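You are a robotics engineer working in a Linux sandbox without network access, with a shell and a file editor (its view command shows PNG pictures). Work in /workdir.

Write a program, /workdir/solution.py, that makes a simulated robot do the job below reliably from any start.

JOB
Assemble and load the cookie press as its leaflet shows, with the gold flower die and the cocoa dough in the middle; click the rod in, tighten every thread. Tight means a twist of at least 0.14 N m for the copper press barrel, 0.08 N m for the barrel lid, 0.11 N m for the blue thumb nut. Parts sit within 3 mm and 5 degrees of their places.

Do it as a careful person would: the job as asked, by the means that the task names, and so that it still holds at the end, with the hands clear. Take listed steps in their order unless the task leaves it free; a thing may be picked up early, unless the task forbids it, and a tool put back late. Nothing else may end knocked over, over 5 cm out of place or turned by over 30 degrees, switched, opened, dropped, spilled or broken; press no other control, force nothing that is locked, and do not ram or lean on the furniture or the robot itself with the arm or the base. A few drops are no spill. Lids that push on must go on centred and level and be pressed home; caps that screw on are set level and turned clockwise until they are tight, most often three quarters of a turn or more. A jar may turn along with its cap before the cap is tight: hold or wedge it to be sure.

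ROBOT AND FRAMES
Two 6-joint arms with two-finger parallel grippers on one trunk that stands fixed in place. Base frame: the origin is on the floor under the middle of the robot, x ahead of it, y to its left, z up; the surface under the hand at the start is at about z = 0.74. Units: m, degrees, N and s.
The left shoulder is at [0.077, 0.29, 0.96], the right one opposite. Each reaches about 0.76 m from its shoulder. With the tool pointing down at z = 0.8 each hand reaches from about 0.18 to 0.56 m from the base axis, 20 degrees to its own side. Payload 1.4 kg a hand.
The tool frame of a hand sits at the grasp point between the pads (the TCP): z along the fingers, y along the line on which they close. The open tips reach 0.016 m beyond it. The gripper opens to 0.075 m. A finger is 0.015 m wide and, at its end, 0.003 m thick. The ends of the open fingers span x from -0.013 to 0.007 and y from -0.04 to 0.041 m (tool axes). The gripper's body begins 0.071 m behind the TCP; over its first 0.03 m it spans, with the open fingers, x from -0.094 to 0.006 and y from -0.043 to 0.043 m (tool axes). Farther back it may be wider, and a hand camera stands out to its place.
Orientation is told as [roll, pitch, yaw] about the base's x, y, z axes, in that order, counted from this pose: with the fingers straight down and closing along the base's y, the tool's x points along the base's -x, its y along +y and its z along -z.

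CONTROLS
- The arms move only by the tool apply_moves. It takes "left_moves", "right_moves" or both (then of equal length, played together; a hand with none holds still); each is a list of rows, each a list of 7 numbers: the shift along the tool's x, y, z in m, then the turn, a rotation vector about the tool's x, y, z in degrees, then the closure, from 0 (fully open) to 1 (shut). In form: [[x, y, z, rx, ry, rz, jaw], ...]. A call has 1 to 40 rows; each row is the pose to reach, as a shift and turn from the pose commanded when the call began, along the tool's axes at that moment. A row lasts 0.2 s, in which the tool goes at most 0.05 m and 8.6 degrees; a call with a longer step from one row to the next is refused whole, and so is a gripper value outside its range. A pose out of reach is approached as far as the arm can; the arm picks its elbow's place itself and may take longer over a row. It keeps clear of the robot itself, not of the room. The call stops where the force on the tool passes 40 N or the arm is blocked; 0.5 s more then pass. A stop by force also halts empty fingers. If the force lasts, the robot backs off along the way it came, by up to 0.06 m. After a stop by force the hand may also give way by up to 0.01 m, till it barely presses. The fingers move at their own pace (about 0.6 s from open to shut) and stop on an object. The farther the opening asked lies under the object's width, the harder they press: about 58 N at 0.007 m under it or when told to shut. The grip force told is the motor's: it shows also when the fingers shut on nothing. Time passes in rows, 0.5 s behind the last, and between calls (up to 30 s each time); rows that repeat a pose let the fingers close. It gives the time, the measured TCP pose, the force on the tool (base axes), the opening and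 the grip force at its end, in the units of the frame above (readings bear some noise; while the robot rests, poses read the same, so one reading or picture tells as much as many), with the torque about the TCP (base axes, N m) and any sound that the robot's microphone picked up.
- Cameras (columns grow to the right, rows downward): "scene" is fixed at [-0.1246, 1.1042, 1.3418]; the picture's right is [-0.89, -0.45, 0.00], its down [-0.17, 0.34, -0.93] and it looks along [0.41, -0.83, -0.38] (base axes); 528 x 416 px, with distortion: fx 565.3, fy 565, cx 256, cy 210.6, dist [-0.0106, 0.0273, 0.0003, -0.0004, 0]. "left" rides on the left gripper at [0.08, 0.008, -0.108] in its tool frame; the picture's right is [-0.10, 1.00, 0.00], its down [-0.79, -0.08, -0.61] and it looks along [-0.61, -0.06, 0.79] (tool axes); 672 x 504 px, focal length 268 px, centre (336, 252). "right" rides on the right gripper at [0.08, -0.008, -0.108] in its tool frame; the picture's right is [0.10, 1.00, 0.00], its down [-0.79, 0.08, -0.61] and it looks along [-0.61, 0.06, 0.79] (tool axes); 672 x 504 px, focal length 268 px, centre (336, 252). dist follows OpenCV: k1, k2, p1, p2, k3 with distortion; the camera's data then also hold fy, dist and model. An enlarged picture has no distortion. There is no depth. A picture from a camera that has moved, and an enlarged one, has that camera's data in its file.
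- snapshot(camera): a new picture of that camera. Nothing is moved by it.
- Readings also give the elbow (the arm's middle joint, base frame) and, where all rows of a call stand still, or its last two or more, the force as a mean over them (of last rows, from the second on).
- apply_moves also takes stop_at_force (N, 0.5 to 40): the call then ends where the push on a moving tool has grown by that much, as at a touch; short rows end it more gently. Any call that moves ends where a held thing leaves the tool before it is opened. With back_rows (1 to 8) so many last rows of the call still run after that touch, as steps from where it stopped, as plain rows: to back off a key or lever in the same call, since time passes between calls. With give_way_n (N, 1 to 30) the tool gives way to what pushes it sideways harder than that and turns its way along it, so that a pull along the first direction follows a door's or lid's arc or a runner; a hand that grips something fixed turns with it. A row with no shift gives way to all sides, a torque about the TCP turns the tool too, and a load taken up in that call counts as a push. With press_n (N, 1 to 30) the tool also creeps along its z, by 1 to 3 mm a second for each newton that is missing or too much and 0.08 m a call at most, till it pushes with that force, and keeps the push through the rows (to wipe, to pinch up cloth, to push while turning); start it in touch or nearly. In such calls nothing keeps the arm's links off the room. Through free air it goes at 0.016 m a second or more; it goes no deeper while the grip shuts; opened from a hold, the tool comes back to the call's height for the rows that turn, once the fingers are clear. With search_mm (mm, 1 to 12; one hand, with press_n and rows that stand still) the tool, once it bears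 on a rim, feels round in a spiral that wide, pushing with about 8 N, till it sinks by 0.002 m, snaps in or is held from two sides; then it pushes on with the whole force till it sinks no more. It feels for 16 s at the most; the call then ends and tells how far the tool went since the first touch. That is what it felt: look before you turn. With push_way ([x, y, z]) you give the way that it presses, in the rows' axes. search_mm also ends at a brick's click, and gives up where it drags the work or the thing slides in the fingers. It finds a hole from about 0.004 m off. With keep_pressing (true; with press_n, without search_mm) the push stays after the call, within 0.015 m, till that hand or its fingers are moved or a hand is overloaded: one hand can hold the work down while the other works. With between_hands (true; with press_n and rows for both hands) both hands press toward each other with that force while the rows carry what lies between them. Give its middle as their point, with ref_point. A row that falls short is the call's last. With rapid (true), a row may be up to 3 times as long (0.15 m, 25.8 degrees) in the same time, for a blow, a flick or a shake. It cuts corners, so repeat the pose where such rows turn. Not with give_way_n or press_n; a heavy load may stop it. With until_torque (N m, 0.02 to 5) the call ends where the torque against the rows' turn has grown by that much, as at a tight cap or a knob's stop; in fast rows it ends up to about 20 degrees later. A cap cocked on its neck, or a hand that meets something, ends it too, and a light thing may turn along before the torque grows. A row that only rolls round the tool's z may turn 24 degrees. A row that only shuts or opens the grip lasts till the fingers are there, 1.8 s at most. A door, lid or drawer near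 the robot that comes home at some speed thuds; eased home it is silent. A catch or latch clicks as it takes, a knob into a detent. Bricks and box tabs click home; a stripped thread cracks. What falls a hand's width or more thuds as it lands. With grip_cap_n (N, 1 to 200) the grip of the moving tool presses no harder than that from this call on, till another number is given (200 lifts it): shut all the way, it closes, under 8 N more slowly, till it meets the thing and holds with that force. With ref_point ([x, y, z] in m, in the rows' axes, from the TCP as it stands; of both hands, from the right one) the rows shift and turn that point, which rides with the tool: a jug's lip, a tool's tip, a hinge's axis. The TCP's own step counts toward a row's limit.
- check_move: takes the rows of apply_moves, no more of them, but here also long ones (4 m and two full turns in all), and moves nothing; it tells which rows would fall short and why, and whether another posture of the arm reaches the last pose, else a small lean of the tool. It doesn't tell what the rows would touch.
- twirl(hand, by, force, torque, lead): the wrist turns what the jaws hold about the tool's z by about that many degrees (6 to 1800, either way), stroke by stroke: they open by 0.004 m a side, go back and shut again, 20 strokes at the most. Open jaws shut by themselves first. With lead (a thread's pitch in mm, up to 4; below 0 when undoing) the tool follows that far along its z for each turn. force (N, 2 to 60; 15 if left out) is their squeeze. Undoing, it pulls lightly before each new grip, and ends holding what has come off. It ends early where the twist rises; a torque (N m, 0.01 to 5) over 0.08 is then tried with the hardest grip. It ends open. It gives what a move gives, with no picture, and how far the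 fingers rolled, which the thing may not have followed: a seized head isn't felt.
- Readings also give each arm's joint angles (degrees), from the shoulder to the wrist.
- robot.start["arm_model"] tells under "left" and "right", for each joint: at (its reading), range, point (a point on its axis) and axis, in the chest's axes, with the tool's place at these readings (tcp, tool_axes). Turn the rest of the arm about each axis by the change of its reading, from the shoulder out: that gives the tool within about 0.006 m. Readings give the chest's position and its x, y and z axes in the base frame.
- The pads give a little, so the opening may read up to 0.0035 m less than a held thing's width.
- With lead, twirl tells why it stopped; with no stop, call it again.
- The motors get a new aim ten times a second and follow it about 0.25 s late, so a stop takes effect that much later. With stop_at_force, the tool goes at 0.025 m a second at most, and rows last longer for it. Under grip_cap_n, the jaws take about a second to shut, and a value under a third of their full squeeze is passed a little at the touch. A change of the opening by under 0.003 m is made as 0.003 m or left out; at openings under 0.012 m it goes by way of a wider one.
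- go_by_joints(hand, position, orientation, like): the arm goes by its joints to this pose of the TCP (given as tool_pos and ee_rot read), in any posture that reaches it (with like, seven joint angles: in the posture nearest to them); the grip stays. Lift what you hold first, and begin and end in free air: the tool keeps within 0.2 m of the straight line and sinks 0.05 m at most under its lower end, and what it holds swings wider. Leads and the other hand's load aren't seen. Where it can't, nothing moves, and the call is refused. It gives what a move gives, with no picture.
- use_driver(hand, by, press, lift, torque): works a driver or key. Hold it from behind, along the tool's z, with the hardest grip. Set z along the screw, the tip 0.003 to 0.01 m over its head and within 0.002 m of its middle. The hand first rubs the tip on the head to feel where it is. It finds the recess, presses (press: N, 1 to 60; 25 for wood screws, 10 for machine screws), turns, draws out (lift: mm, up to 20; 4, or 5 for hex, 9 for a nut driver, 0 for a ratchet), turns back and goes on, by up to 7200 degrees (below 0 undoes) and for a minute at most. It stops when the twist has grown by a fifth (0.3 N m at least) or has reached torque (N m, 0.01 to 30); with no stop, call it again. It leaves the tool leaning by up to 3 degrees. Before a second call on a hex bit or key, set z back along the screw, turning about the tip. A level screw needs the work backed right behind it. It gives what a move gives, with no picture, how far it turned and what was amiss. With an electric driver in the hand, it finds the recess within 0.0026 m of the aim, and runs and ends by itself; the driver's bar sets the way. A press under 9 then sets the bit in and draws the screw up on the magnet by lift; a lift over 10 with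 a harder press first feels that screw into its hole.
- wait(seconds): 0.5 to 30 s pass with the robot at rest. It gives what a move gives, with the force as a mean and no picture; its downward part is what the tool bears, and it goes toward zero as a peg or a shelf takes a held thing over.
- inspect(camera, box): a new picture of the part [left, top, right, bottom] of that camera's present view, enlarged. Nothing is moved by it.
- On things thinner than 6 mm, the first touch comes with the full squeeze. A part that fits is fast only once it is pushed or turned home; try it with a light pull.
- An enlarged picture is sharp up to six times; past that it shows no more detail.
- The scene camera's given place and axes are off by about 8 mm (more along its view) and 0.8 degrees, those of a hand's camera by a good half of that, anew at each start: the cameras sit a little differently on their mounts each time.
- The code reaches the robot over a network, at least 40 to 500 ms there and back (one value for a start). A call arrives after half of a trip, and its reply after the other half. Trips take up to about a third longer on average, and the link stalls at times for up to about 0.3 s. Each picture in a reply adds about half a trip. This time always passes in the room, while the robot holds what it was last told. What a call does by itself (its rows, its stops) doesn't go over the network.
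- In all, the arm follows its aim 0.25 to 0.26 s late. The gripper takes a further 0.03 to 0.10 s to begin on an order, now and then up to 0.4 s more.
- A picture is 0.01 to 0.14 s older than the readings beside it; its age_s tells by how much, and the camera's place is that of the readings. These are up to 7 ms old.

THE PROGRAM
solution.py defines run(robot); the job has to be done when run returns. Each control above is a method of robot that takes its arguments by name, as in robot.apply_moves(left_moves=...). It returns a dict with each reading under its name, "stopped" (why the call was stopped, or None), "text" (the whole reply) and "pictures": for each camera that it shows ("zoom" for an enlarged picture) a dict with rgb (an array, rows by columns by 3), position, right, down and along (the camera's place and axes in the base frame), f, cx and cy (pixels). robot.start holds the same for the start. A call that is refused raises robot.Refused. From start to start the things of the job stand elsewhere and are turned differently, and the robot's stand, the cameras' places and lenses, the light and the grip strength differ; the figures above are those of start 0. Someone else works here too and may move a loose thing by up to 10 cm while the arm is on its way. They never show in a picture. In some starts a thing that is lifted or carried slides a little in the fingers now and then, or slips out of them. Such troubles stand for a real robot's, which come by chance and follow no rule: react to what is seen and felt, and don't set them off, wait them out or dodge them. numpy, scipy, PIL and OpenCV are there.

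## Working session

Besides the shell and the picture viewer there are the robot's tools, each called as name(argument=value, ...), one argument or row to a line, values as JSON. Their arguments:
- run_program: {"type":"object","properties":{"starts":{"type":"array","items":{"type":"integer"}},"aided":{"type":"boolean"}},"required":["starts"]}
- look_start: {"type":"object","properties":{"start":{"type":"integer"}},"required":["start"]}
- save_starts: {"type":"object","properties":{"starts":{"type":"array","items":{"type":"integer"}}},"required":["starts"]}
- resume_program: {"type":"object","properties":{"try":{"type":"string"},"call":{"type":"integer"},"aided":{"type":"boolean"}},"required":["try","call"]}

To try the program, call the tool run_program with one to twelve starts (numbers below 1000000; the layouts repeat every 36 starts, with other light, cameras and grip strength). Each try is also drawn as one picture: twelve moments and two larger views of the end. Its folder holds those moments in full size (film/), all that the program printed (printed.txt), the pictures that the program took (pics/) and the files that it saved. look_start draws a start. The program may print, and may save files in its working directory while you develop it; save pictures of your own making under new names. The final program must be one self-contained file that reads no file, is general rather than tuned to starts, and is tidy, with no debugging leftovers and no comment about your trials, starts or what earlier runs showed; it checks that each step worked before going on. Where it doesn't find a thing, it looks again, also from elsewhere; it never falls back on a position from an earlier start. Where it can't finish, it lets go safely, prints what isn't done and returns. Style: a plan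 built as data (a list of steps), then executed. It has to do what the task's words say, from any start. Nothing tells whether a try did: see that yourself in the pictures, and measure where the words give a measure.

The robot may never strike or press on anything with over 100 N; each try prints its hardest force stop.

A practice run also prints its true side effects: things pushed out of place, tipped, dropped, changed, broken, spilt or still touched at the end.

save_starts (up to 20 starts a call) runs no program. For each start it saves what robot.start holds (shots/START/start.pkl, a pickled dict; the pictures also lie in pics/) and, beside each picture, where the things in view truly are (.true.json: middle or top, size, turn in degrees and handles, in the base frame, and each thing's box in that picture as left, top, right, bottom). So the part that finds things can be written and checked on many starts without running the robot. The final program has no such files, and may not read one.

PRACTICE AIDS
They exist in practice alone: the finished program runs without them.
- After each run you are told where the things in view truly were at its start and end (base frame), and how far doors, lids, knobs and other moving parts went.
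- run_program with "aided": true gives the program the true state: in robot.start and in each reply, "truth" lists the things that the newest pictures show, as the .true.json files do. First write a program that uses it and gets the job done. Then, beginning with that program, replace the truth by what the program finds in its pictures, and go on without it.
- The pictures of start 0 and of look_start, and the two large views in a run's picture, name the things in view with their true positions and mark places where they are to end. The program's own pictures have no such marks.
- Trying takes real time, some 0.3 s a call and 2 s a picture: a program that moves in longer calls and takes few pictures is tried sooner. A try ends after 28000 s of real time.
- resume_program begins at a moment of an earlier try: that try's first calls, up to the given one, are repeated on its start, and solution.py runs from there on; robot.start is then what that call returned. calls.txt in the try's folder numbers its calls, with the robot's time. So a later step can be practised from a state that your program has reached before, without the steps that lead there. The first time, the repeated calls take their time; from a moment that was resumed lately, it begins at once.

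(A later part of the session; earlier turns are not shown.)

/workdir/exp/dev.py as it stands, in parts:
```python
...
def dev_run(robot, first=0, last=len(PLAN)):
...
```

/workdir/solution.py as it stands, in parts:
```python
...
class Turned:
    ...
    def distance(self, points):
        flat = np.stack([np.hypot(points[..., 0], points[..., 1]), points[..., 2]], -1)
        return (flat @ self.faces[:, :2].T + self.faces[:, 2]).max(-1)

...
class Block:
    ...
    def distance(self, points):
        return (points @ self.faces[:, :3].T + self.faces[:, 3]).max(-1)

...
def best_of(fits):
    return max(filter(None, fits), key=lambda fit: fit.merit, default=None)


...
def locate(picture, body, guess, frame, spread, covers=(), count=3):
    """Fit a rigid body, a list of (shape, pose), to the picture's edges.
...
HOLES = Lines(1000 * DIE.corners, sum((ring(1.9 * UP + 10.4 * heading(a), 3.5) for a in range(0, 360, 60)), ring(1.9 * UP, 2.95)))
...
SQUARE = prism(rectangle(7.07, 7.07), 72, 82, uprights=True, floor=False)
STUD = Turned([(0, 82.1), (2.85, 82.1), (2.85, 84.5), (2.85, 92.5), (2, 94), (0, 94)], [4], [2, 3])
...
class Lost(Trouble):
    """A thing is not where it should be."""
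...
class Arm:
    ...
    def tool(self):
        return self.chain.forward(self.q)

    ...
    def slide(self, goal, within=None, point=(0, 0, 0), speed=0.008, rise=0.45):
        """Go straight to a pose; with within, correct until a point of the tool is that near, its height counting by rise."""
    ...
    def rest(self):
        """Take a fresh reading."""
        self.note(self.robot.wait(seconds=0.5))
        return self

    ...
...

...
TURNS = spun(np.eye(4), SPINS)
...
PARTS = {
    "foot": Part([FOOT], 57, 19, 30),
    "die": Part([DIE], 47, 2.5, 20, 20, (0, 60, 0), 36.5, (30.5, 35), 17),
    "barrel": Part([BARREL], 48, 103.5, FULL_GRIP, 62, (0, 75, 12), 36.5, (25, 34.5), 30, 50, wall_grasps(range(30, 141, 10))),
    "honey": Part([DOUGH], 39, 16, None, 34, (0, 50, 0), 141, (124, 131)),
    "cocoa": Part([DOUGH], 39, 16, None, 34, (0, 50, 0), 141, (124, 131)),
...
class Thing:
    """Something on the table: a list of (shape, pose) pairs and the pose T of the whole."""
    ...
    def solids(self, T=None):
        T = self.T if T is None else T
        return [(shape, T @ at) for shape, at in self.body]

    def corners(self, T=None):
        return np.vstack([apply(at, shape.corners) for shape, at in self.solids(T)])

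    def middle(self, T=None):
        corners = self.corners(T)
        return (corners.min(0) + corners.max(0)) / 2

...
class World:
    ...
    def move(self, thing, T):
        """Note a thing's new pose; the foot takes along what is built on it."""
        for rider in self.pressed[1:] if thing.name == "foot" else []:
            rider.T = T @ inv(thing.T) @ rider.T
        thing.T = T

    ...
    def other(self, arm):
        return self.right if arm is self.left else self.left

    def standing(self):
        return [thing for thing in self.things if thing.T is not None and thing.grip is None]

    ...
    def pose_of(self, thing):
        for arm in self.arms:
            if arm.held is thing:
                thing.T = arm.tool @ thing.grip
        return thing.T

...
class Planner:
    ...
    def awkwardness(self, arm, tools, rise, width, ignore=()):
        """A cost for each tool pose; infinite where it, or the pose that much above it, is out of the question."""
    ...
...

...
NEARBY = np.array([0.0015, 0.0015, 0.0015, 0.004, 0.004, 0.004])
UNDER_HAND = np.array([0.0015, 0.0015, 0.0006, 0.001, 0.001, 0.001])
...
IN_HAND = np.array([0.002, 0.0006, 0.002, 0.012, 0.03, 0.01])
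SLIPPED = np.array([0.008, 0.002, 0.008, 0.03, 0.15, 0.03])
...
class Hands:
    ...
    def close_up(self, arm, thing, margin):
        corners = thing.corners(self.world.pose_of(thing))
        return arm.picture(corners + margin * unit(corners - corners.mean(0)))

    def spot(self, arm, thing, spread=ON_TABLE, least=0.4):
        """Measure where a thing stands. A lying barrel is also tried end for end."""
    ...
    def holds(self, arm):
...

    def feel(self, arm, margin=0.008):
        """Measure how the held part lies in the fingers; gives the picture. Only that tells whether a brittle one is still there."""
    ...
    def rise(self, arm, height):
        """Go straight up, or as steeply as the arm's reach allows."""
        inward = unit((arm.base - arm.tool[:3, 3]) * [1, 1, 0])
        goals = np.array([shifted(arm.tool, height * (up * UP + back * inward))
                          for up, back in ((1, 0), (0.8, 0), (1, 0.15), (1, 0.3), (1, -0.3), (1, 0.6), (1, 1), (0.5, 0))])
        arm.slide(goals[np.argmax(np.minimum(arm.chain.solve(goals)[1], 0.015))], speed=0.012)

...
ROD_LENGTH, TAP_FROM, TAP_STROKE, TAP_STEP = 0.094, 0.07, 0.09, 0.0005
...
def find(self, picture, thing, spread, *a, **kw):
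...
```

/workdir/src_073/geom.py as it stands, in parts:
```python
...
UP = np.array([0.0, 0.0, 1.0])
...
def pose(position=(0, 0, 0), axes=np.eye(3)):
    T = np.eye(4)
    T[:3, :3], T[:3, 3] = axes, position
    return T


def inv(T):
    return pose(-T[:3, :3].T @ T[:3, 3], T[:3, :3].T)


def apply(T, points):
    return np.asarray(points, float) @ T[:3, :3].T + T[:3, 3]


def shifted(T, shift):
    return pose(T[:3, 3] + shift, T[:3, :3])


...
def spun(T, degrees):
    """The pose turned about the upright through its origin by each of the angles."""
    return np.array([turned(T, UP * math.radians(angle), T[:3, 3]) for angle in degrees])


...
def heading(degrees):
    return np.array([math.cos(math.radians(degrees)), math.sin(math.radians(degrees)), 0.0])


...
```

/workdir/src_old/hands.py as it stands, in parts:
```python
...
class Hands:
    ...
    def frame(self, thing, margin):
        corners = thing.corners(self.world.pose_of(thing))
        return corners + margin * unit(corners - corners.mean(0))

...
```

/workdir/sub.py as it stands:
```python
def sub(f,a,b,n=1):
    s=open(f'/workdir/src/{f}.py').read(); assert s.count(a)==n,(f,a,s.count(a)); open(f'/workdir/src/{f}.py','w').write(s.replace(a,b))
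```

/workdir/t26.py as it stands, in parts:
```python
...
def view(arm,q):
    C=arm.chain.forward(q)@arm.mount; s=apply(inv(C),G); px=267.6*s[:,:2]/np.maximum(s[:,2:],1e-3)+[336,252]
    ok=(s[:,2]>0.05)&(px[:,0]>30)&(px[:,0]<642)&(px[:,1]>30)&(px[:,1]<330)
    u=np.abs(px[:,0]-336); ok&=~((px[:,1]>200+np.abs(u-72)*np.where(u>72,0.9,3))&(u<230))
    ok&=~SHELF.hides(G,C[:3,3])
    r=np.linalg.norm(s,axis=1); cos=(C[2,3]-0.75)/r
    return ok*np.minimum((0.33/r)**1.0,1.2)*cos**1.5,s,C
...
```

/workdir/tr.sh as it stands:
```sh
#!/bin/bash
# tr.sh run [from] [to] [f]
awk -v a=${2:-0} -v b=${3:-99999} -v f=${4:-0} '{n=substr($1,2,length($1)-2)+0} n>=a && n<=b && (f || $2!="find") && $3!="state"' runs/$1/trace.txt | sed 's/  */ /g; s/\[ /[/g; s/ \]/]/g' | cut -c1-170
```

```bash
cd /workdir && grep -n "def spun" -A8 src/geom.py && grep -n "def turned" -A6 src/geom.py && cat > e2.py <<'E'
from sub import sub
sub('world', '''    def find(self, picture, thing, spread, axes=np.eye(3), guess=None, count=3):
        """Fit a thing near where it should be; spread is along and about the axes. The fit's T is in the base frame."""
        guess = self.pose_of(thing) if guess is None else guess
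        back = inv(picture.T)
        fit = locate(picture, thing.body, back @ guess, back @ pose(thing.middle(guess), axes), spread,
                     self.covers(picture, thing), count)
''', '''    def find(self, picture, thing, spread, axes=np.eye(3), guess=None, count=3, only=()):
        """Fit a thing, or only some of its shapes, near where it should be. The fit's T is in the base frame.

        spread tells how far it may be off along and about the axes."""
        guess = self.pose_of(thing) if guess is None else guess
        back = inv(picture.T)
        body = [solid for solid in thing.body if not only or solid[0] in only]
        covers = self.covers(picture, thing) + [solid for solid in thing.solids(back @ guess) if only and solid[0] not in only]
        fit = locate(picture, body, back @ guess, back @ pose(thing.middle(guess), axes), spread, covers, count)
''')
sub('hands', '''        thing = arm.held
        if not self.holds(arm):
            raise Lost(thing, "in the fingers")
        picture = self.close_up(arm, thing, margin)
        fit = self.world.find(picture, thing, IN_HAND, arm.tool[:3, :3])
        if fit is None or fit.support < 0.5:
            fits = [fit, self.world.find(picture, thing, SLIPPED, arm.tool[:3, :3], count=8)]
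            fit = max(filter(None, fits), key=lambda fit: fit.merit, default=None)
        if fit and fit.support > 0.25 and np.linalg.norm(thing.middle(fit.T) - thing.middle()) < 0.016:
            thing.grip = inv(arm.tool) @ fit.T
        elif PARTS[thing.name].force is None:
            raise Lost(thing, "in the fingers")
        return picture

    def sight(self, arm):
        """Measure the held part and the press under it in one picture. Gives how far the press is from where it was thought."""
        world, foot = self.world, self.world.pressed[0]
        fit = world.find(self.feel(arm, 0.018), world.press(), UNDER_HAND, count=2)
        if fit is None or fit.support < 0.55 or fit.seen < 0.04:
            return np.zeros(3)
        shift = apply(fit.T @ inv(foot.T), arm.held.T[:3, 3]) - arm.held.T[:3, 3]
        world.move(foot, shifted(foot.T, shift))
        return shift
''', '''        thing, brittle = arm.held, PARTS[arm.held.name].force is None
        if not self.holds(arm):
            raise Lost(thing, "in the fingers")
        picture = self.close_up(arm, thing, margin)
        fit = self.world.find(picture, thing, IN_HAND, arm.tool[:3, :3])
        if fit is None or fit.support < 0.5:
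            fit = best_of([fit, self.world.find(picture, thing, SLIPPED, arm.tool[:3, :3], count=8)])
        near = fit and np.linalg.norm(thing.middle(fit.T) - thing.middle()) < 0.016
        if fit and fit.support > (0.25 if near else 1 if brittle else 0.6):
            thing.grip = inv(arm.tool) @ fit.T
        elif brittle:
            raise Lost(thing, "in the fingers")
        if thing.name == "rod":
            self.feel_rod(arm, picture)
        return picture

    def feel_rod(self, arm, picture):
        """Note if the held rod has slid down. Its shaft looks the same then, so only its top is matched."""
        world, rod, axes = self.world, arm.held, arm.tool[:3, :3]

        def best(drops):
            guesses = [world.pose_of(rod) @ pose(-drop * UP) @ turn for drop in drops for turn in TURNS[:6]]
            return best_of(world.find(picture, rod, IN_HAND * [1, 1, 1, 0.3, 0.3, 1], axes, T, 2, (SQUARE, STUD)) for T in guesses)

        stays = best([0])
        least = max(stays.merit + 0.1 if stays else 0, 0.65)
        slid = best(np.arange(0.006, 0.043, 0.006)) if least < 0.85 else None
        if slid and slid.merit > least:
            rod.grip = inv(arm.tool) @ (world.find(picture, rod, IN_HAND, axes, slid.T, 1) or slid).T

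    def find_press(self, picture, T, spread):
        """Fit the press with its foot near T. Through a held barrel, the holes of the die show better than anything else."""
        world, press = self.world, self.world.press()
        fits = [world.find(picture, press, spread, guess=T, count=2)]
        if picture.arm.held.name == "barrel":
            press.body = [(HOLES, pose(PARTS["die"].rest * UP))]
            fits += [world.find(picture, press, [*spread[:5], 0.2], guess=T @ turn, count=1) for turn in TURNS[:4]]
        return best_of(fit for fit in fits if fit and fit.seen > 0.03)

    def sight(self, arm):
        """Measure the held part and the press under it in one picture. Gives how far the press is from where it was thought.

        Under the nut there shows little but the handle, whose play makes it no guide."""
        foot = self.world.pressed[0]
        fit = self.find_press(self.feel(arm, 0.018), foot.T, UNDER_HAND)
        if fit and fit.support < 0.25 and fit.seen > 0.1:
            raise Lost(foot, "under the hand")
        if fit is None or fit.support < 0.55 or arm.held.name == "nut":
            return np.zeros(3)
        level = (arm.held.T - foot.T)[2, 3] * UP
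        shift = apply(fit.T, level) - apply(foot.T, level)
        self.world.move(foot, shifted(foot.T, shift))
        return shift
''')
sub('hands', '''        return abs(arm.width + 0.0015 - PARTS[arm.held.name].width) < 0.006
''', '''        return arm.spans(PARTS[arm.held.name].width, 0.006)
''')
sub('hands', '''        if abs(arm.width + 0.0015 - part.width) > 0.004:
''', '''        if not (arm.spans(part.width, 0.004) or arm.rest().spans(part.width, 0.004)):
''')
sub('arm', '''    def open_on_the_way(self, opening):
''', '''    def spans(self, width, within):
        """Whether the opening is that of fingers whose pads press on something so wide."""
        return abs(self.width + 0.0015 - width) < within

    def open_on_the_way(self, opening):
''')
sub('hands', '''        self.rise(arm, part.rise)
        self.feel(arm)

''', '''        self.rise(arm, part.rise)
        height = self.world.pose_of(thing)[2, 3]
        self.feel(arm)
        sunk = height - self.world.pose_of(thing)[2, 3]
        if sunk > 0.008:
            self.rise(arm, sunk)

''')
sub('job', '''PALM_POINT = np.array([-0.026, 0, -0.064])
''', '''PALM_POINT, TAP_OPENING = np.array([-0.06, 0, -0.0645]), 0.038
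''')
sub('job', "tools, TAP_FROM, 0.05, world.pressed)", "tools, TAP_FROM, TAP_OPENING, world.pressed)")
sub('job', "tools[costs.argmin()], TAP_FROM, 0.05)", "tools[costs.argmin()], TAP_FROM, TAP_OPENING)")
sub('job', '''        square, body = Thing("square", rod.T, [SQUARE]), rod.body
        rod.body = [solid for solid in body if solid[0] is not SQUARE]
        picture = self.hands.close_up(arm, square, 0.012)
        fits = [self.world.find(picture, square, [0.0003] * 3 + [0.002, 0.002, 0.2], guess=T, count=1) for T in spun(rod.T, range(0, 90, 15))]
        rod.body = body
''', '''        picture = self.hands.close_up(arm, Thing("square", rod.T, [SQUARE]), 0.012)
        spread = [0.0003] * 3 + [0.002, 0.002, 0.2]
        fits = [self.world.find(picture, rod, spread, guess=rod.T @ turn, count=1, only=[SQUARE]) for turn in TURNS[:6]]
''')
sub('job', '''        views = np.array([[shifted(tool, over * UP + part.view[0] * np.cross(tool[:3, 1], UP) + side * part.view[1] * tool[:3, 1])
                           for side in (1, -1)] for tool in tools])
        costs = costs[:, None] + 0.3 * self.planner.awkwardness(arm, views, 0, arm.width, [thing] + world.pressed)
''', '''        ahead, aside, higher = part.view
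        views = np.array([[shifted(tool, (over + up * higher) * UP + ahead * np.cross(tool[:3, 1], UP) + side * aside * tool[:3, 1])
                           for up in (1, 0) for side in (1, -1)] for tool in tools])
        costs = costs[:, None] + 0.3 * self.planner.awkwardness(arm, views, 0, arm.width, [thing] + world.pressed) + [0, 0, 2, 2]
''')
sub('job', '''        hands.spot(arm, foot, least=0.3)
        low, before = world.pose_of(arm.held), arm.tool
        hands.rise(arm, 0.012)
        picture = hands.close_up(arm, foot, 0.015)
        fits = [world.find(picture, foot, NEARBY * [0.6, 0.6, 0.6, 3, 3, 1], guess=T, count=1) for T in (foot.T, arm.tool @ inv(before) @ foot.T)]
        left, lifted = [fit.merit if fit else 0 for fit in fits]
        if lifted < max(left, 0.3):
            return False
''', '''        low, before = world.pose_of(arm.held), arm.tool
        hands.rise(arm, 0.012)
        lifted = arm.tool
        if arm.held.name == "barrel":
            arm.slide(shifted(lifted, self.planner.free_way(arm, foot, 0.028)))
        picture = hands.close_up(arm, foot, 0.02)
        fits = [hands.find_press(picture, T, NEARBY * [0.8, 0.8, 0.6, 3, 3, 1]) for T in (foot.T, arm.tool @ inv(before) @ foot.T)]
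        left, carried = [fit.merit if fit else 0 for fit in fits]
        arm.slide(lifted)
        if carried < max(left, 0.3):
            return False
''')
sub('planner', '''    def sweep(self, arm, thing, point, other=None):
''', '''    def free_way(self, arm, thing, length):
        """The level shift of that length for which a hand, and a thing that may come along with it, have the most room."""
        ways = length * np.array([heading(angle) for angle in range(0, 360, 30)])
        ignore = [thing, arm.held] + self.world.pressed
        room = np.min([other.distance(thing.corners() + ways[:, None]).min(1) for other in self.world.standing() if other not in ignore], 0)
        costs = self.awkwardness(arm, np.array([shifted(arm.tool, way) for way in ways]), 0, arm.width, ignore)
        return ways[np.argmin(np.minimum(costs, 100) + 0.1 / np.maximum(room, 0.001))]

    def sweep(self, arm, thing, point, other=None):
''')
sub('parts', '''view: from how far ahead and aside the hand looks at the press. entry: where the part is lined up.
    release: between which heights it is let go. rest: where it then comes to lie."""

    def __init__(self, shapes, width, tip, force, lean=0, view=(0, 0), entry=0''', '''view: from how far ahead, aside and above the hand looks at the press. entry: where the part is lined up.
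    release: between which heights it is let go. rest: where it then comes to lie."""

    def __init__(self, shapes, width, tip, force, lean=0, view=(0, 0, 0), entry=0''')
sub('parts', "self.view, self.release = np.array([view, release]) / 1000", "self.view, self.release = np.array(view) / 1000, np.array(release) / 1000")
for a, b, n in (("(0, 60), 36.5", "(0, 60, 0), 36.5", 1), ("(0, 75), 36.5", "(0, 75, 12), 36.5", 1), ("(0, 50), 141", "(0, 50, 0), 141", 3), ("(0, 15), 138", "(0, 15, 30), 138", 1),
             ("(40, 0), 204", "(40, 0, 0), 204", 1), ("(0, 28), 216.5", "(0, 28, 0), 216.5", 1), ("(28, 0), 216.5", "(28, 0, 0), 216.5", 1)):
    sub('parts', a, b, n)
sub('edges', '''        self.zoom = self.f / 267.6
        self.maps = {}
''', '''        self.zoom = self.f / 267.6
        self.maps, self.grain = {}, None
''')
E
python3 e2.py && python3 mk.py exp/full.py && python3 -m pyflakes solution.py 2>/dev/null | head; cat dry.py dv.py
```

```text
54:def spun(T, degrees):
55-    """The pose turned about the upright through its origin by each of the angles."""
56-    return np.array([turned(T, UP * math.radians(angle), T[:3, 3]) for angle in degrees])
57-
58-
59-def swing(a, b):
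60-    """Rotation vector that takes direction a to direction b."""
61-    c = np.cross(a, b)
62-    s = np.linalg.norm(c)
49:def turned(T, vector, about):
50-    R = rot(vector)
51-    return pose(about + R @ (T[:3, 3] - about), R @ T[:3, :3])
52-
53-
54-def spun(T, degrees):
55-    """The pose turned about the upright through its origin by each of the angles."""
from dv import *
from t24 import truth
import traceback
class Dry:
    class Refused(Exception): pass
    def __init__(s):
        s.start=Fake('runs/059_start1').start; s.n=0; s.t=0; s.q={}; s.cart={}; s.aim={}; s.w={'left':.075,'right':.075}; s.f={'left':0,'right':0}; s.low=(1,); s.step=None
    def bind(s,job):
        s.job=job
        for a in job.world.arms: s.q[a.side]=s.aim[a.side]=a.reading.copy()
    def reply(s,text='',tq=0):
        r={'stopped':None,'text':text}; s.n+=1; s.t+=0.7
        for a in s.job.world.arms:
            T=a.told.forward(s.q[a.side])
            for k,v in dict(tool_pos=T[:3,3],ee_rot=rpy(T[:3,:3]),width=s.w[a.side],grasp_force=s.f[a.side],ft_force=[0,0,0],torque=[0,0,tq]).items(): r[a.side+'_'+k]=v
        return r
    def wait(s,seconds): return s.reply(tq=s.tq)
    def apply_moves(s,left_moves=None,right_moves=None,**kw):
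        side='left' if left_moves else 'right'; rows=np.array(left_moves or right_moves); a=getattr(s.job.world,side); T=s.cart.setdefault(side,a.told.forward(s.aim[side])); s.t+=0.2*len(rows); s.cart[side]=T@pose(rows[-1,:3],rot(np.radians(rows[-1,3:6])))
        for r in rows:
            s.aim[side],room=a.told.solve(T@pose(r[:3],rot(np.radians(r[3:6]))))
            if room<-0.04 and s.low!=s.step: s.low=s.step; print('   out of range',s.step,'%.2f'%room,np.degrees(s.aim[side]).round(),[f.name for f in traceback.extract_stack()][1:-2])
            s.q[side]=np.clip(s.q[side],s.aim[side]-FRICTION,s.aim[side]+FRICTION)
        if 'grip_cap_n' in kw: s.q[side]=s.aim[side].copy()
        w=0.0751*(1-rows[-1,6]); want=getattr(s,'want',0)
        s.w[side],s.f[side]=(max(w,want-0.001),3) if w<want and (w==0 or want>0.035 and w>want-.004) else (w,0)
        if w==0 and a.anchored: s.w[side]=0.009
        s.tq=0.3 if s.step and s.step[0]=='screw' and s.job.world.named(s.step[1]).screwed>360*THREADS[s.step[1]].turns-65 else 0
        return s.reply('heard: snap' if s.step and s.step[0]=='click' and kw.get('rapid') else '',s.tq)
def layout(W,s):
    cal=pickle.load(open(f'cal/{s if 1<=s<=12 else 4}.pkl','rb')); W.table=cal['table']
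    if 1<=s<=12: W.things=[Thing(n,T) for n,T in cal['things'] if n!='clutter']+[Thing('clutter',pose(TABLE*UP),[Block(c*1000)]) for c in cal['clutter']]
    else:
        W.things=true_things(truth(s)); names=[t.name for t in W.things]
        if 'rod holder' not in names: W.things.append(Thing('rod holder',shifted(W.named('rod').T,-0.008*UP)))
        if 'rod' not in names: W.things.append(Thing('rod',shifted(W.named('rod holder').T,0.008*UP)))
        x=min(min(t.corners()[:,0].min() for t in W.things)-0.02,np.mean([t.middle()[0] for t in W.things])-0.195)
        W.table=spatial.ConvexHull([(x,-.27),(x,.6),(.85,.6),(.85,-.27)]).equations
Hands.close_up=lambda s,*a: None
def _spot(s,arm,thing,*a,**k): s.world.robot.t+=0.3
Hands.spot=_spot; Hands.feel=lambda s,arm: None; Hands.sight=lambda s,arm: np.zeros(3); Job.read_square=lambda *a: None
Job.level=lambda s,arm,thing: -thing.screwed/360*THREADS[thing.name].pitch
_shut=Hands.shut
def shut(s,arm,thing,force): force==20 and thing.name=='rod' and OUT.append('TURN'); s.world.robot.want=PARTS[thing.name].width; return _shut(s,arm,thing,force)
Hands.shut=shut
_take=Hands.take
def take(s,thing,move):
    OUT.append('%s:%s%.0f/%.0f'%(thing.name[:3],move.arm.side[0].upper(),tilt(move.start@move.grasp@pose(axes=FINGERS_DOWN)),move.cost)); return _take(s,thing,move)
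Hands.take=take
_sw=Planner.sweep
def sweep(s,*a):
    r=_sw(s,*a)
    if s.world.robot.step[0]=='screw' and traceback.extract_stack()[-2].name=='screw': OUT.append('<%d>'%(5*len(r)))
    return r
Planner.sweep=sweep
for s in map(int,sys.argv[1:] if __name__=='__main__' else []):
    r=Dry(); job=Job(r); r.bind(job); layout(job.world,s); OUT=[]; t0=time.time()
    try:
        for r.step in PLAN[1:]:
            job.part=None; getattr(job,r.step[0])(r.step[1])
            if len(sys.argv)==2: OUT.append('[%d %.0f]'%(r.n,r.t))
            if r.step[0]=='stand': OUT.append('%s@%.2f,%.2f'%(job.worker.side[0],*job.planner.site[:2]))
        err=''
    except Exception as e:
        err='FAIL %s %r %s'%(r.step,e,[f'{f.name}:{f.lineno}' for f in traceback.extract_tb(e.__traceback__)][1:])
    print(s,'%.0fs'%(time.time()-t0),r.n,'%.0f'%r.t,' '.join(OUT),err,flush=True)
import sys,json,pickle,glob,os,time
for _m in open('/workdir/src/ORDER').read().split(): exec(compile(open(f'/workdir/src/{_m}.py').read(),f'/workdir/src/{_m}.py','exec'))
_s=open('/workdir/exp/dev.py').read(); exec(_s[_s.index('NAMES ='):_s.index('def tell_truth')]); exec(_s[_s.index('def draw'):_s.index('_find =')])
from PIL import Image
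np.set_printoptions(precision=2,suppress=True,linewidth=200)
def picdata(f):
    d=json.load(open(f[:-4]+'.json')); d['rgb']=np.array(Image.open(f).convert('RGB')); return d
def loadpic(f):
    d=picdata(f); p=Picture(d); p.T=camera_pose(d); p.name=f
    return p
def loadlog(run):
    L=[]; f=open(run+'/log.pkl','rb')
    while True:
        try: L.append(pickle.load(f))
        except EOFError: return L
class Fake:
    def __init__(s,run):
        s.L=loadlog(run); s.start=dict(s.L[0][3]); s.start['pictures']={h:picdata(f'{run}/pics/000_{h}.png') for h in ('left','right')}
def savemont(imgs,out='v/a.png',cols=3,scale=1):
    if scale!=1: imgs=[cv2.resize(i,None,fx=scale,fy=scale,interpolation=cv2.INTER_AREA) for i in imgs]
    h=max(i.shape[0] for i in imgs); w=max(i.shape[1] for i in imgs); rows=(len(imgs)+cols-1)//cols
    M=np.zeros((h*rows,w*cols,3),np.uint8)
    for k,i in enumerate(imgs): M[(k//cols)*h:(k//cols)*h+i.shape[0],(k%cols)*w:(k%cols)*w+i.shape[1]]=i
    Image.fromarray(M).save(out)
class Loader(pickle.Unpickler):
    def persistent_load(self, p):
        return None if p[0] in('robot','none') else PARTS[p[1]] if p[0] == 'part' else globals()[p[1]]
def loadstate(f): return Loader(open(f,'rb')).load()[1]
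def picfiles(run,L):
    fs=sorted([f for f in glob.glob(run+'/pics/*.png') if not os.path.basename(f).startswith('000')],key=lambda f:int(os.path.basename(f).split('_')[0]))
    return dict(zip([x[0] for x in L if x[1] in('inspect','snapshot')],fs))
```

```bash
cd /workdir && (python3 dry.py $(seq 0 17) > /tmp/d1.txt 2>&1 & python3 dry.py $(seq 18 35) > /tmp/d2.txt 2>&1; wait); cat /tmp/d1.txt /tmp/d2.txt | cut -c1-230; grep state runs/073_start28/trace.txt; grep state runs/073_start27/trace.txt
```

```text
0 15s 855 1217 foo:L0/2 l@0.37,0.24 die:L0/3 bar:L38/14 <235> hon:L0/4 coc:L0/3 hon:L10/4 pis:L0/2 rod:L27/5 lid:L20/4 <245> han:L10/4 nut:L10/3 <155> 
1 17s 928 1361 foo:L45/13 l@0.37,0.17 die:L0/3 bar:L35/22 bar:L39/15 <235> hon:R0/6 hon:L0/2 coc:L20/5 hon:R0/6 hon:L0/2 pis:L10/2 rod:R34/8 lid:L10/3 <245> han:L10/4 nut:L10/3 <140> 
2 18s 913 1329 foo:L0/2 l@0.37,0.23 die:L0/3 bar:L9/19 bar:L48/14 <235> hon:L27/7 coc:L10/4 hon:L27/7 pis:L40/9 pis:L0/2 rod:L40/10 lid:L20/5 <245> han:R40/12 han:L10/3 nut:L10/3 <140> 
3 17s 893 1295 foo:L0/2 l@0.36,0.14 die:L0/3 bar:L38/13 <235> hon:L27/7 coc:L10/4 hon:R27/7 pis:L0/2 rod:R34/8 lid:L10/3 <245> han:R45/16 han:L10/4 nut:L10/3 <135> 
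4 19s 870 1256 foo:L0/2 l@0.37,0.29 die:L0/3 bar:L48/13 <235> hon:L10/4 coc:L0/3 hon:L10/4 pis:L10/2 rod:L34/7 lid:L10/3 <245> han:R27/10 han:L10/3 nut:L10/3 <155> 
5 22s 900 1318 foo:R20/7 foo:L0/2 l@0.31,0.35 die:L0/3 bar:L38/13 <245> hon:L27/7 coc:L10/4 hon:L27/7 pis:L0/2 rod:L20/4 lid:L10/4 <255> han:L34/10 han:L0/3 nut:R10/9 nut:L0/3 <160> 
6 20s 900 1294 foo:L0/2 l@0.31,0.17 die:L0/3 bar:L39/13 <235> hon:L20/5 coc:L10/4 hon:L27/7 pis:L0/2 rod:R27/6 lid:L10/3 <255> han:R27/11 han:L0/3 nut:L10/3 <125> 
7 20s 900 1307 bar:L2/6 foo:L10/3 l@0.34,0.19 die:L0/3 bar:L49/14 <235> hon:L20/6 coc:L10/4 hon:L20/5 pis:L10/2 rod:R34/8 lid:L10/3 <245> han:R20/9 han:L10/3 nut:L10/3 <140> 
8 16s 900 1338 lid:L0/6 foo:L0/2 l@0.36,0.34 die:L0/3 bar:L19/18 bar:L49/13 <235> hon:L10/4 coc:L0/3 hon:L0/5 pis:L0/2 rod:L34/7 lid:L10/3 <245> han:L20/5 nut:R0/8 nut:L10/3 <160> 
9 19s 920 1351 foo:L0/2 l@0.34,0.18 die:L0/3 bar:L21/20 bar:R49/15 <235> hon:L10/4 coc:L0/3 hon:L0/4 pis:L34/8 pis:L0/2 rod:R34/8 lid:L20/4 <245> han:R20/9 han:L10/3 nut:L0/3 <140> 
10 19s 892 1300 bar:L2/6 foo:L27/6 l@0.35,0.30 die:L0/3 bar:L49/13 <235> hon:L10/4 coc:L0/3 hon:L20/5 pis:L0/2 rod:L40/10 lid:L10/3 <245> han:R20/9 han:L10/3 nut:L10/3 <155> 
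11 17s 892 1269 foo:L0/2 l@0.32,0.16 die:L0/3 bar:L48/13 <235> hon:L20/5 coc:L10/4 hon:L20/5 pis:L0/2 rod:R27/5 lid:L20/4 <245> han:R10/9 han:L10/3 nut:L10/3 <135> 
12 15s 872 1253 foo:L0/2 l@0.36,0.24 die:L0/3 bar:L50/15 <235> hon:L0/5 coc:L10/3 hon:L20/5 pis:L0/2 rod:L27/5 lid:L10/3 <245> han:L10/4 nut:L34/10 nut:L10/3 <155> 
13 16s 881 1255 foo:L0/2 l@0.34,0.34 die:L0/3 bar:L48/13 <235> hon:L10/4 coc:L0/3 hon:L10/4 pis:L10/2 rod:L34/7 lid:L0/3 <255> han:R10/9 han:L0/3 nut:L10/3 <140> 
14 17s 900 1330 foo:L0/2 l@0.34,0.16 die:L0/3 bar:R38/15 <235> hon:R27/7 coc:L0/5 hon:L27/7 pis:L0/2 rod:R27/6 lid:L10/3 <245> han:R0/8 han:L10/3 nut:L10/3 <135> 
15 16s 899 1288 foo:L20/4 l@0.31,0.17 die:L0/3 bar:L48/13 <235> hon:L20/5 coc:L10/4 hon:L20/5 pis:L0/2 rod:R27/6 lid:L10/3 <255> han:R10/8 han:L10/3 nut:L10/3 <125> 
16 14s 874 1230 foo:L0/2 l@0.35,0.18 die:L0/3 bar:L38/14 <235> hon:L10/4 coc:L0/3 hon:L0/3 pis:L0/2 rod:L27/6 lid:L10/3 <245> han:L0/7 nut:L10/3 <130> 
17 17s 885 1288 foo:L10/4 l@0.31,0.35 die:L0/3 bar:L2/19 bar:L49/13 <245> hon:L10/4 coc:L0/3 hon:L10/4 pis:L0/2 rod:L27/6 lid:L0/3 <255> han:R45/12 han:L0/3 nut:L10/3 <160> 
18 18s 928 1393 nut:L0/7 foo:L27/6 l@0.41,0.24 die:L0/5 bar:L38/14 <235> hon:R10/7 hon:L0/2 coc:L20/5 hon:R0/7 hon:L0/2 pis:L0/3 rod:R50/14 lid:L10/3 <245> han:L45/13 han:L10/3 nut:L10/3 <155> 
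19 17s 905 1324 foo:L0/3 l@0.36,0.34 die:L0/3 bar:L48/13 <235> hon:R0/6 hon:L0/2 coc:L20/5 hon:R0/6 hon:L0/2 pis:L0/2 rod:L40/10 lid:L10/3 <245> han:R20/9 han:L10/3 nut:L20/5 <170> 
20 16s 885 1269 foo:L0/2 l@0.36,0.23 die:L0/3 bar:L38/13 <235> hon:L10/4 coc:L0/3 hon:L10/3 pis:L0/2 rod:L27/5 lid:L10/3 <245> han:R20/9 han:L10/3 nut:L10/6 <140> 
21 20s 956 1388 bar:L2/6 nut:L0/7 foo:L20/4 l@0.36,0.23 die:L0/3 bar:L49/13 <235> hon:R10/7 hon:L0/2 coc:L20/5 hon:R0/6 hon:L0/2 pis:L0/2 rod:L50/14 lid:L10/3 <245> han:R34/11 han:L10/3 nut:L10/3 <140> 
22 17s 898 1301 foo:L0/2 l@0.37,0.24 die:L0/3 bar:L2/18 bar:L49/13 <235> hon:L10/4 coc:L0/3 hon:L10/4 pis:L0/2 rod:L0/2 lid:L10/3 <245> han:R20/9 han:L10/3 nut:L10/3 <140> 
23 17s 900 1314 foo:L0/2 l@0.36,0.31 die:L0/3 bar:L2/18 bar:L49/13 <235> hon:L0/3 coc:L0/3 hon:L0/3 pis:L0/2 rod:L0/3 lid:L34/9 lid:L10/3 <245> han:R40/11 han:L10/3 nut:L10/3 <155> 
24 16s 896 1295 foo:L0/2 l@0.35,0.34 die:L0/3 bar:L9/17 bar:L48/13 <235> hon:L10/4 coc:L0/3 hon:L0/3 pis:L27/7 pis:L0/2 rod:L20/4 lid:L0/3 <245> han:L34/10 han:L10/3 nut:L10/3 <160> 
25 18s 892 1285 lid:L0/6 foo:L10/3 l@0.37,0.25 die:L0/3 bar:L48/14 <235> hon:L20/6 coc:L10/4 hon:L20/5 pis:L0/2 rod:L34/8 lid:L10/3 <245> han:R27/10 han:L10/3 nut:L10/3 <145> 
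26 18s 890 1304 foo:L0/2 l@0.40,0.28 die:L0/3 bar:L35/22 bar:L38/15 <235> hon:L20/4 coc:L10/2 hon:L20/4 pis:L10/2 rod:L40/10 lid:L27/6 <245> han:R34/10 han:L10/3 nut:L10/3 <150> 
27 18s 894 1291 pis:L0/5 foo:L0/2 l@0.36,0.26 die:L0/3 bar:L48/13 <235> hon:L10/3 coc:L0/3 hon:L0/3 pis:L0/2 rod:L0/3 lid:L10/3 <245> han:R27/10 han:L10/3 nut:L10/3 <150> 
28 14s 853 1207 foo:L10/4 l@0.32,0.24 die:L0/3 bar:L38/13 <245> hon:L10/4 coc:L0/3 hon:L10/4 pis:L0/2 rod:L27/5 lid:L10/3 <255> han:L0/3 nut:L0/3 <155> 
29 17s 886 1275 lid:L0/6 foo:L0/2 l@0.36,0.25 die:L0/3 bar:L48/13 <235> hon:L10/3 coc:L0/3 hon:L10/3 pis:L0/2 rod:L27/5 lid:L10/3 <245> han:L10/4 nut:R0/8 nut:L10/3 <165> 
30 19s 878 1268 foo:L0/2 l@0.37,0.28 die:L0/3 bar:L48/14 <235> hon:L10/4 coc:L0/3 hon:L10/3 pis:L0/2 rod:L10/3 lid:L0/3 <245> han:R0/8 han:L10/3 nut:L10/3 <150> 
31 18s 897 1302 lid:L0/6 foo:L0/2 l@0.36,0.30 die:L0/3 bar:L48/13 <235> hon:L10/4 coc:L0/3 hon:L10/3 pis:L34/8 pis:L0/2 rod:L40/10 lid:L10/3 <245> han:R34/10 han:L10/4 nut:L10/3 <165> 
32 14s 867 1230 nut:L0/7 foo:L0/2 l@0.36,0.30 die:L0/3 bar:L38/14 <235> hon:L10/4 coc:L0/3 hon:L10/4 pis:L0/2 rod:L27/5 lid:L10/3 <245> han:L27/7 nut:L10/3 <155> 
33 20s 898 1308 foo:L0/2 l@0.37,0.22 die:L0/3 bar:L2/18 bar:L48/13 <235> hon:L10/4 coc:L0/3 hon:L10/4 pis:L0/2 rod:L0/3 lid:L10/3 <245> han:R0/9 han:L10/3 nut:L10/3 <140> 
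34 19s 923 1379 pis:L0/5 foo:L10/3 l@0.41,0.24 die:L0/3 bar:L48/14 <235> hon:R10/7 hon:L0/2 coc:L0/5 hon:L27/7 pis:L0/2 rod:R50/15 lid:L34/9 lid:L10/3 <245> han:R10/9 han:L10/3 nut:L10/3 <155> 
35 16s 893 1283 lid:L0/6 foo:L10/5 l@0.35,0.20 die:L0/3 bar:L11/20 bar:L39/15 <235> hon:L10/3 coc:L0/3 hon:L10/4 pis:L10/2 rod:L0/2 lid:L10/3 <245> han:L20/7 nut:L10/3 <145> 
[50] == state 01 t 131 real 156 s
[82] == state 02 t 212 real 231 s
[112] == state 03 t 255 real 272 s
[148] == state 04 t 315 real 332 s
[220] == state 05 t 437 real 457 s
[255] == state 06 t 494 real 506 s
[296] == state 07 t 556 real 556 s
[338] == state 08 t 622 real 616 s
[367] == state 09 t 668 real 673 s
[50] == state 01 t 107 real 124 s
[90] == state 02 t 187 real 213 s
[121] == state 03 t 218 real 250 s
[156] == state 04 t 263 real 299 s
[246] == state 05 t 389 real 423 s
[288] == state 06 t 437 real 463 s
[329] == state 07 t 480 real 501 s
[375] == state 08 t 530 real 545 s
[406] == state 09 t 562 real 582 s
[446] == state 10 t 610 real 641 s
[506] == state 11 t 672 real 691 s
[558] == state 12 t 734 real 789 s
[631] == state 13 t 825 real 992 s
[635] == state 14 t 829 real 997 s
[745] == state 15 t 1010 real 1168 s
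[774] == state 16 t 1046 real 1215 s
[929] == state 17 t 1266 real 1917 s
[932] == state 18 t 1281 real 1928 s
```

```bash
cd /workdir && cat > exp/r9.py <<'E'
def run(robot):
    dev_run(robot, first=9, last=11)
E
cat exp/full.py; cat mk.py; python3 mk.py exp/r9.py runs/073_start28/state_09.pkl && ls runs | tail -5
```

```text
def run(robot):
    dev_run(robot)
import sys,base64,zlib
# mk.py exp/file.py [state.pkl]
src=''.join(open(f'/workdir/src/{m}.py').read() for m in open('/workdir/src/ORDER').read().split())
if len(sys.argv)>1:
    src+=open('/workdir/exp/dev.py').read()
    src+='STATE = %r\n'%(base64.b64encode(zlib.compress(open(sys.argv[2],'rb').read())) if len(sys.argv)>2 else None)
    src+=open(sys.argv[1]).read()
compile(src,'solution.py','exec')
open('/workdir/solution.py','w').write(src)
073_start30
074_start25
074_start27
075_start0
076_start22
```

resume_program(
  try="073_start28",
  call=367,
)

```text
start 28: the program ran to its end; ended at 757 s after 55 calls; force stops 0; side effects: none; picture: runs/077_start28/film.png
truly, at the start (base frame, m): cookie press foot middle [0.546, 0.079, 0.756], turned -102.0 degrees; flower die middle [0.382, 0.327, 0.763], turned -92.0 degrees; honey dough round middle [0.37, -0.102, 0.759], turned -88.0 degrees; cocoa dough round middle [0.308, -0.069, 0.759], turned -88.0 degrees; honey dough round middle [0.309, -0.14, 0.759], turned -88.0 degrees; press piston middle [0.308, 0.401, 0.753], turned -97.0 degrees; press handle middle [0.386, 0.175, 0.746], turned 30.0 degrees; copper press barrel middle [0.545, 0.215, 0.765], turned -6.0 degrees; piston rod middle [0.465, -0.078, 0.795], turned -104.0 degrees; barrel lid middle [0.426, 0.069, 0.751], turned -49.0 degrees; blue thumb nut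 middle [0.277, 0.131, 0.748], turned 93.0 degrees; dough plate middle [0.329, -0.104, 0.746], turned -88.0 degrees; star die middle [0.302, 0.33, 0.763], turned -92.0 degrees; rod holder middle [0.465, -0.078, 0.756], turned -104.0 degrees; die holder middle [0.382, 0.327, 0.75], turned -92.0 degrees; ribbon die middle [0.462, 0.324, 0.763], turned -92.0 degrees
truly, at the end (base frame, m): cookie press foot middle [0.33, 0.236, 0.756], turned -6.0 degrees; flower die middle [0.329, 0.236, 0.76], turned -124.0 degrees; honey dough round middle [0.33, 0.237, 0.775], turned -32.0 degrees; cocoa dough round middle [0.33, 0.236, 0.804], turned -32.0 degrees; honey dough round middle [0.328, 0.235, 0.833], turned -37.0 degrees; press piston middle [0.329, 0.236, 0.861], turned -138.0 degrees; press handle middle [0.386, 0.175, 0.746], turned 30.0 degrees; copper press barrel middle [0.33, 0.236, 0.82], turned 79.0 degrees; piston rod middle [0.329, 0.236, 0.906], turned -72.0 degrees; barrel lid middle [0.426, 0.069, 0.751], turned -49.0 degrees; blue thumb nut middle [0.277, 0.131, 0.748], turned 93.0 degrees; star die middle [0.302, 0.33, 0.763], turned -92.0 degrees; die holder middle [0.382, 0.327, 0.75], turned -92.0 degrees; ribbon die middle [0.462, 0.324, 0.763], turned -92.0 degrees; dough plate middle [0.329, -0.104, 0.746], turned -88.0 degrees; sugar bee middle [0.495, 0.51, 0.764], turned 0.0 degrees
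[422] done t 757 real 107
```

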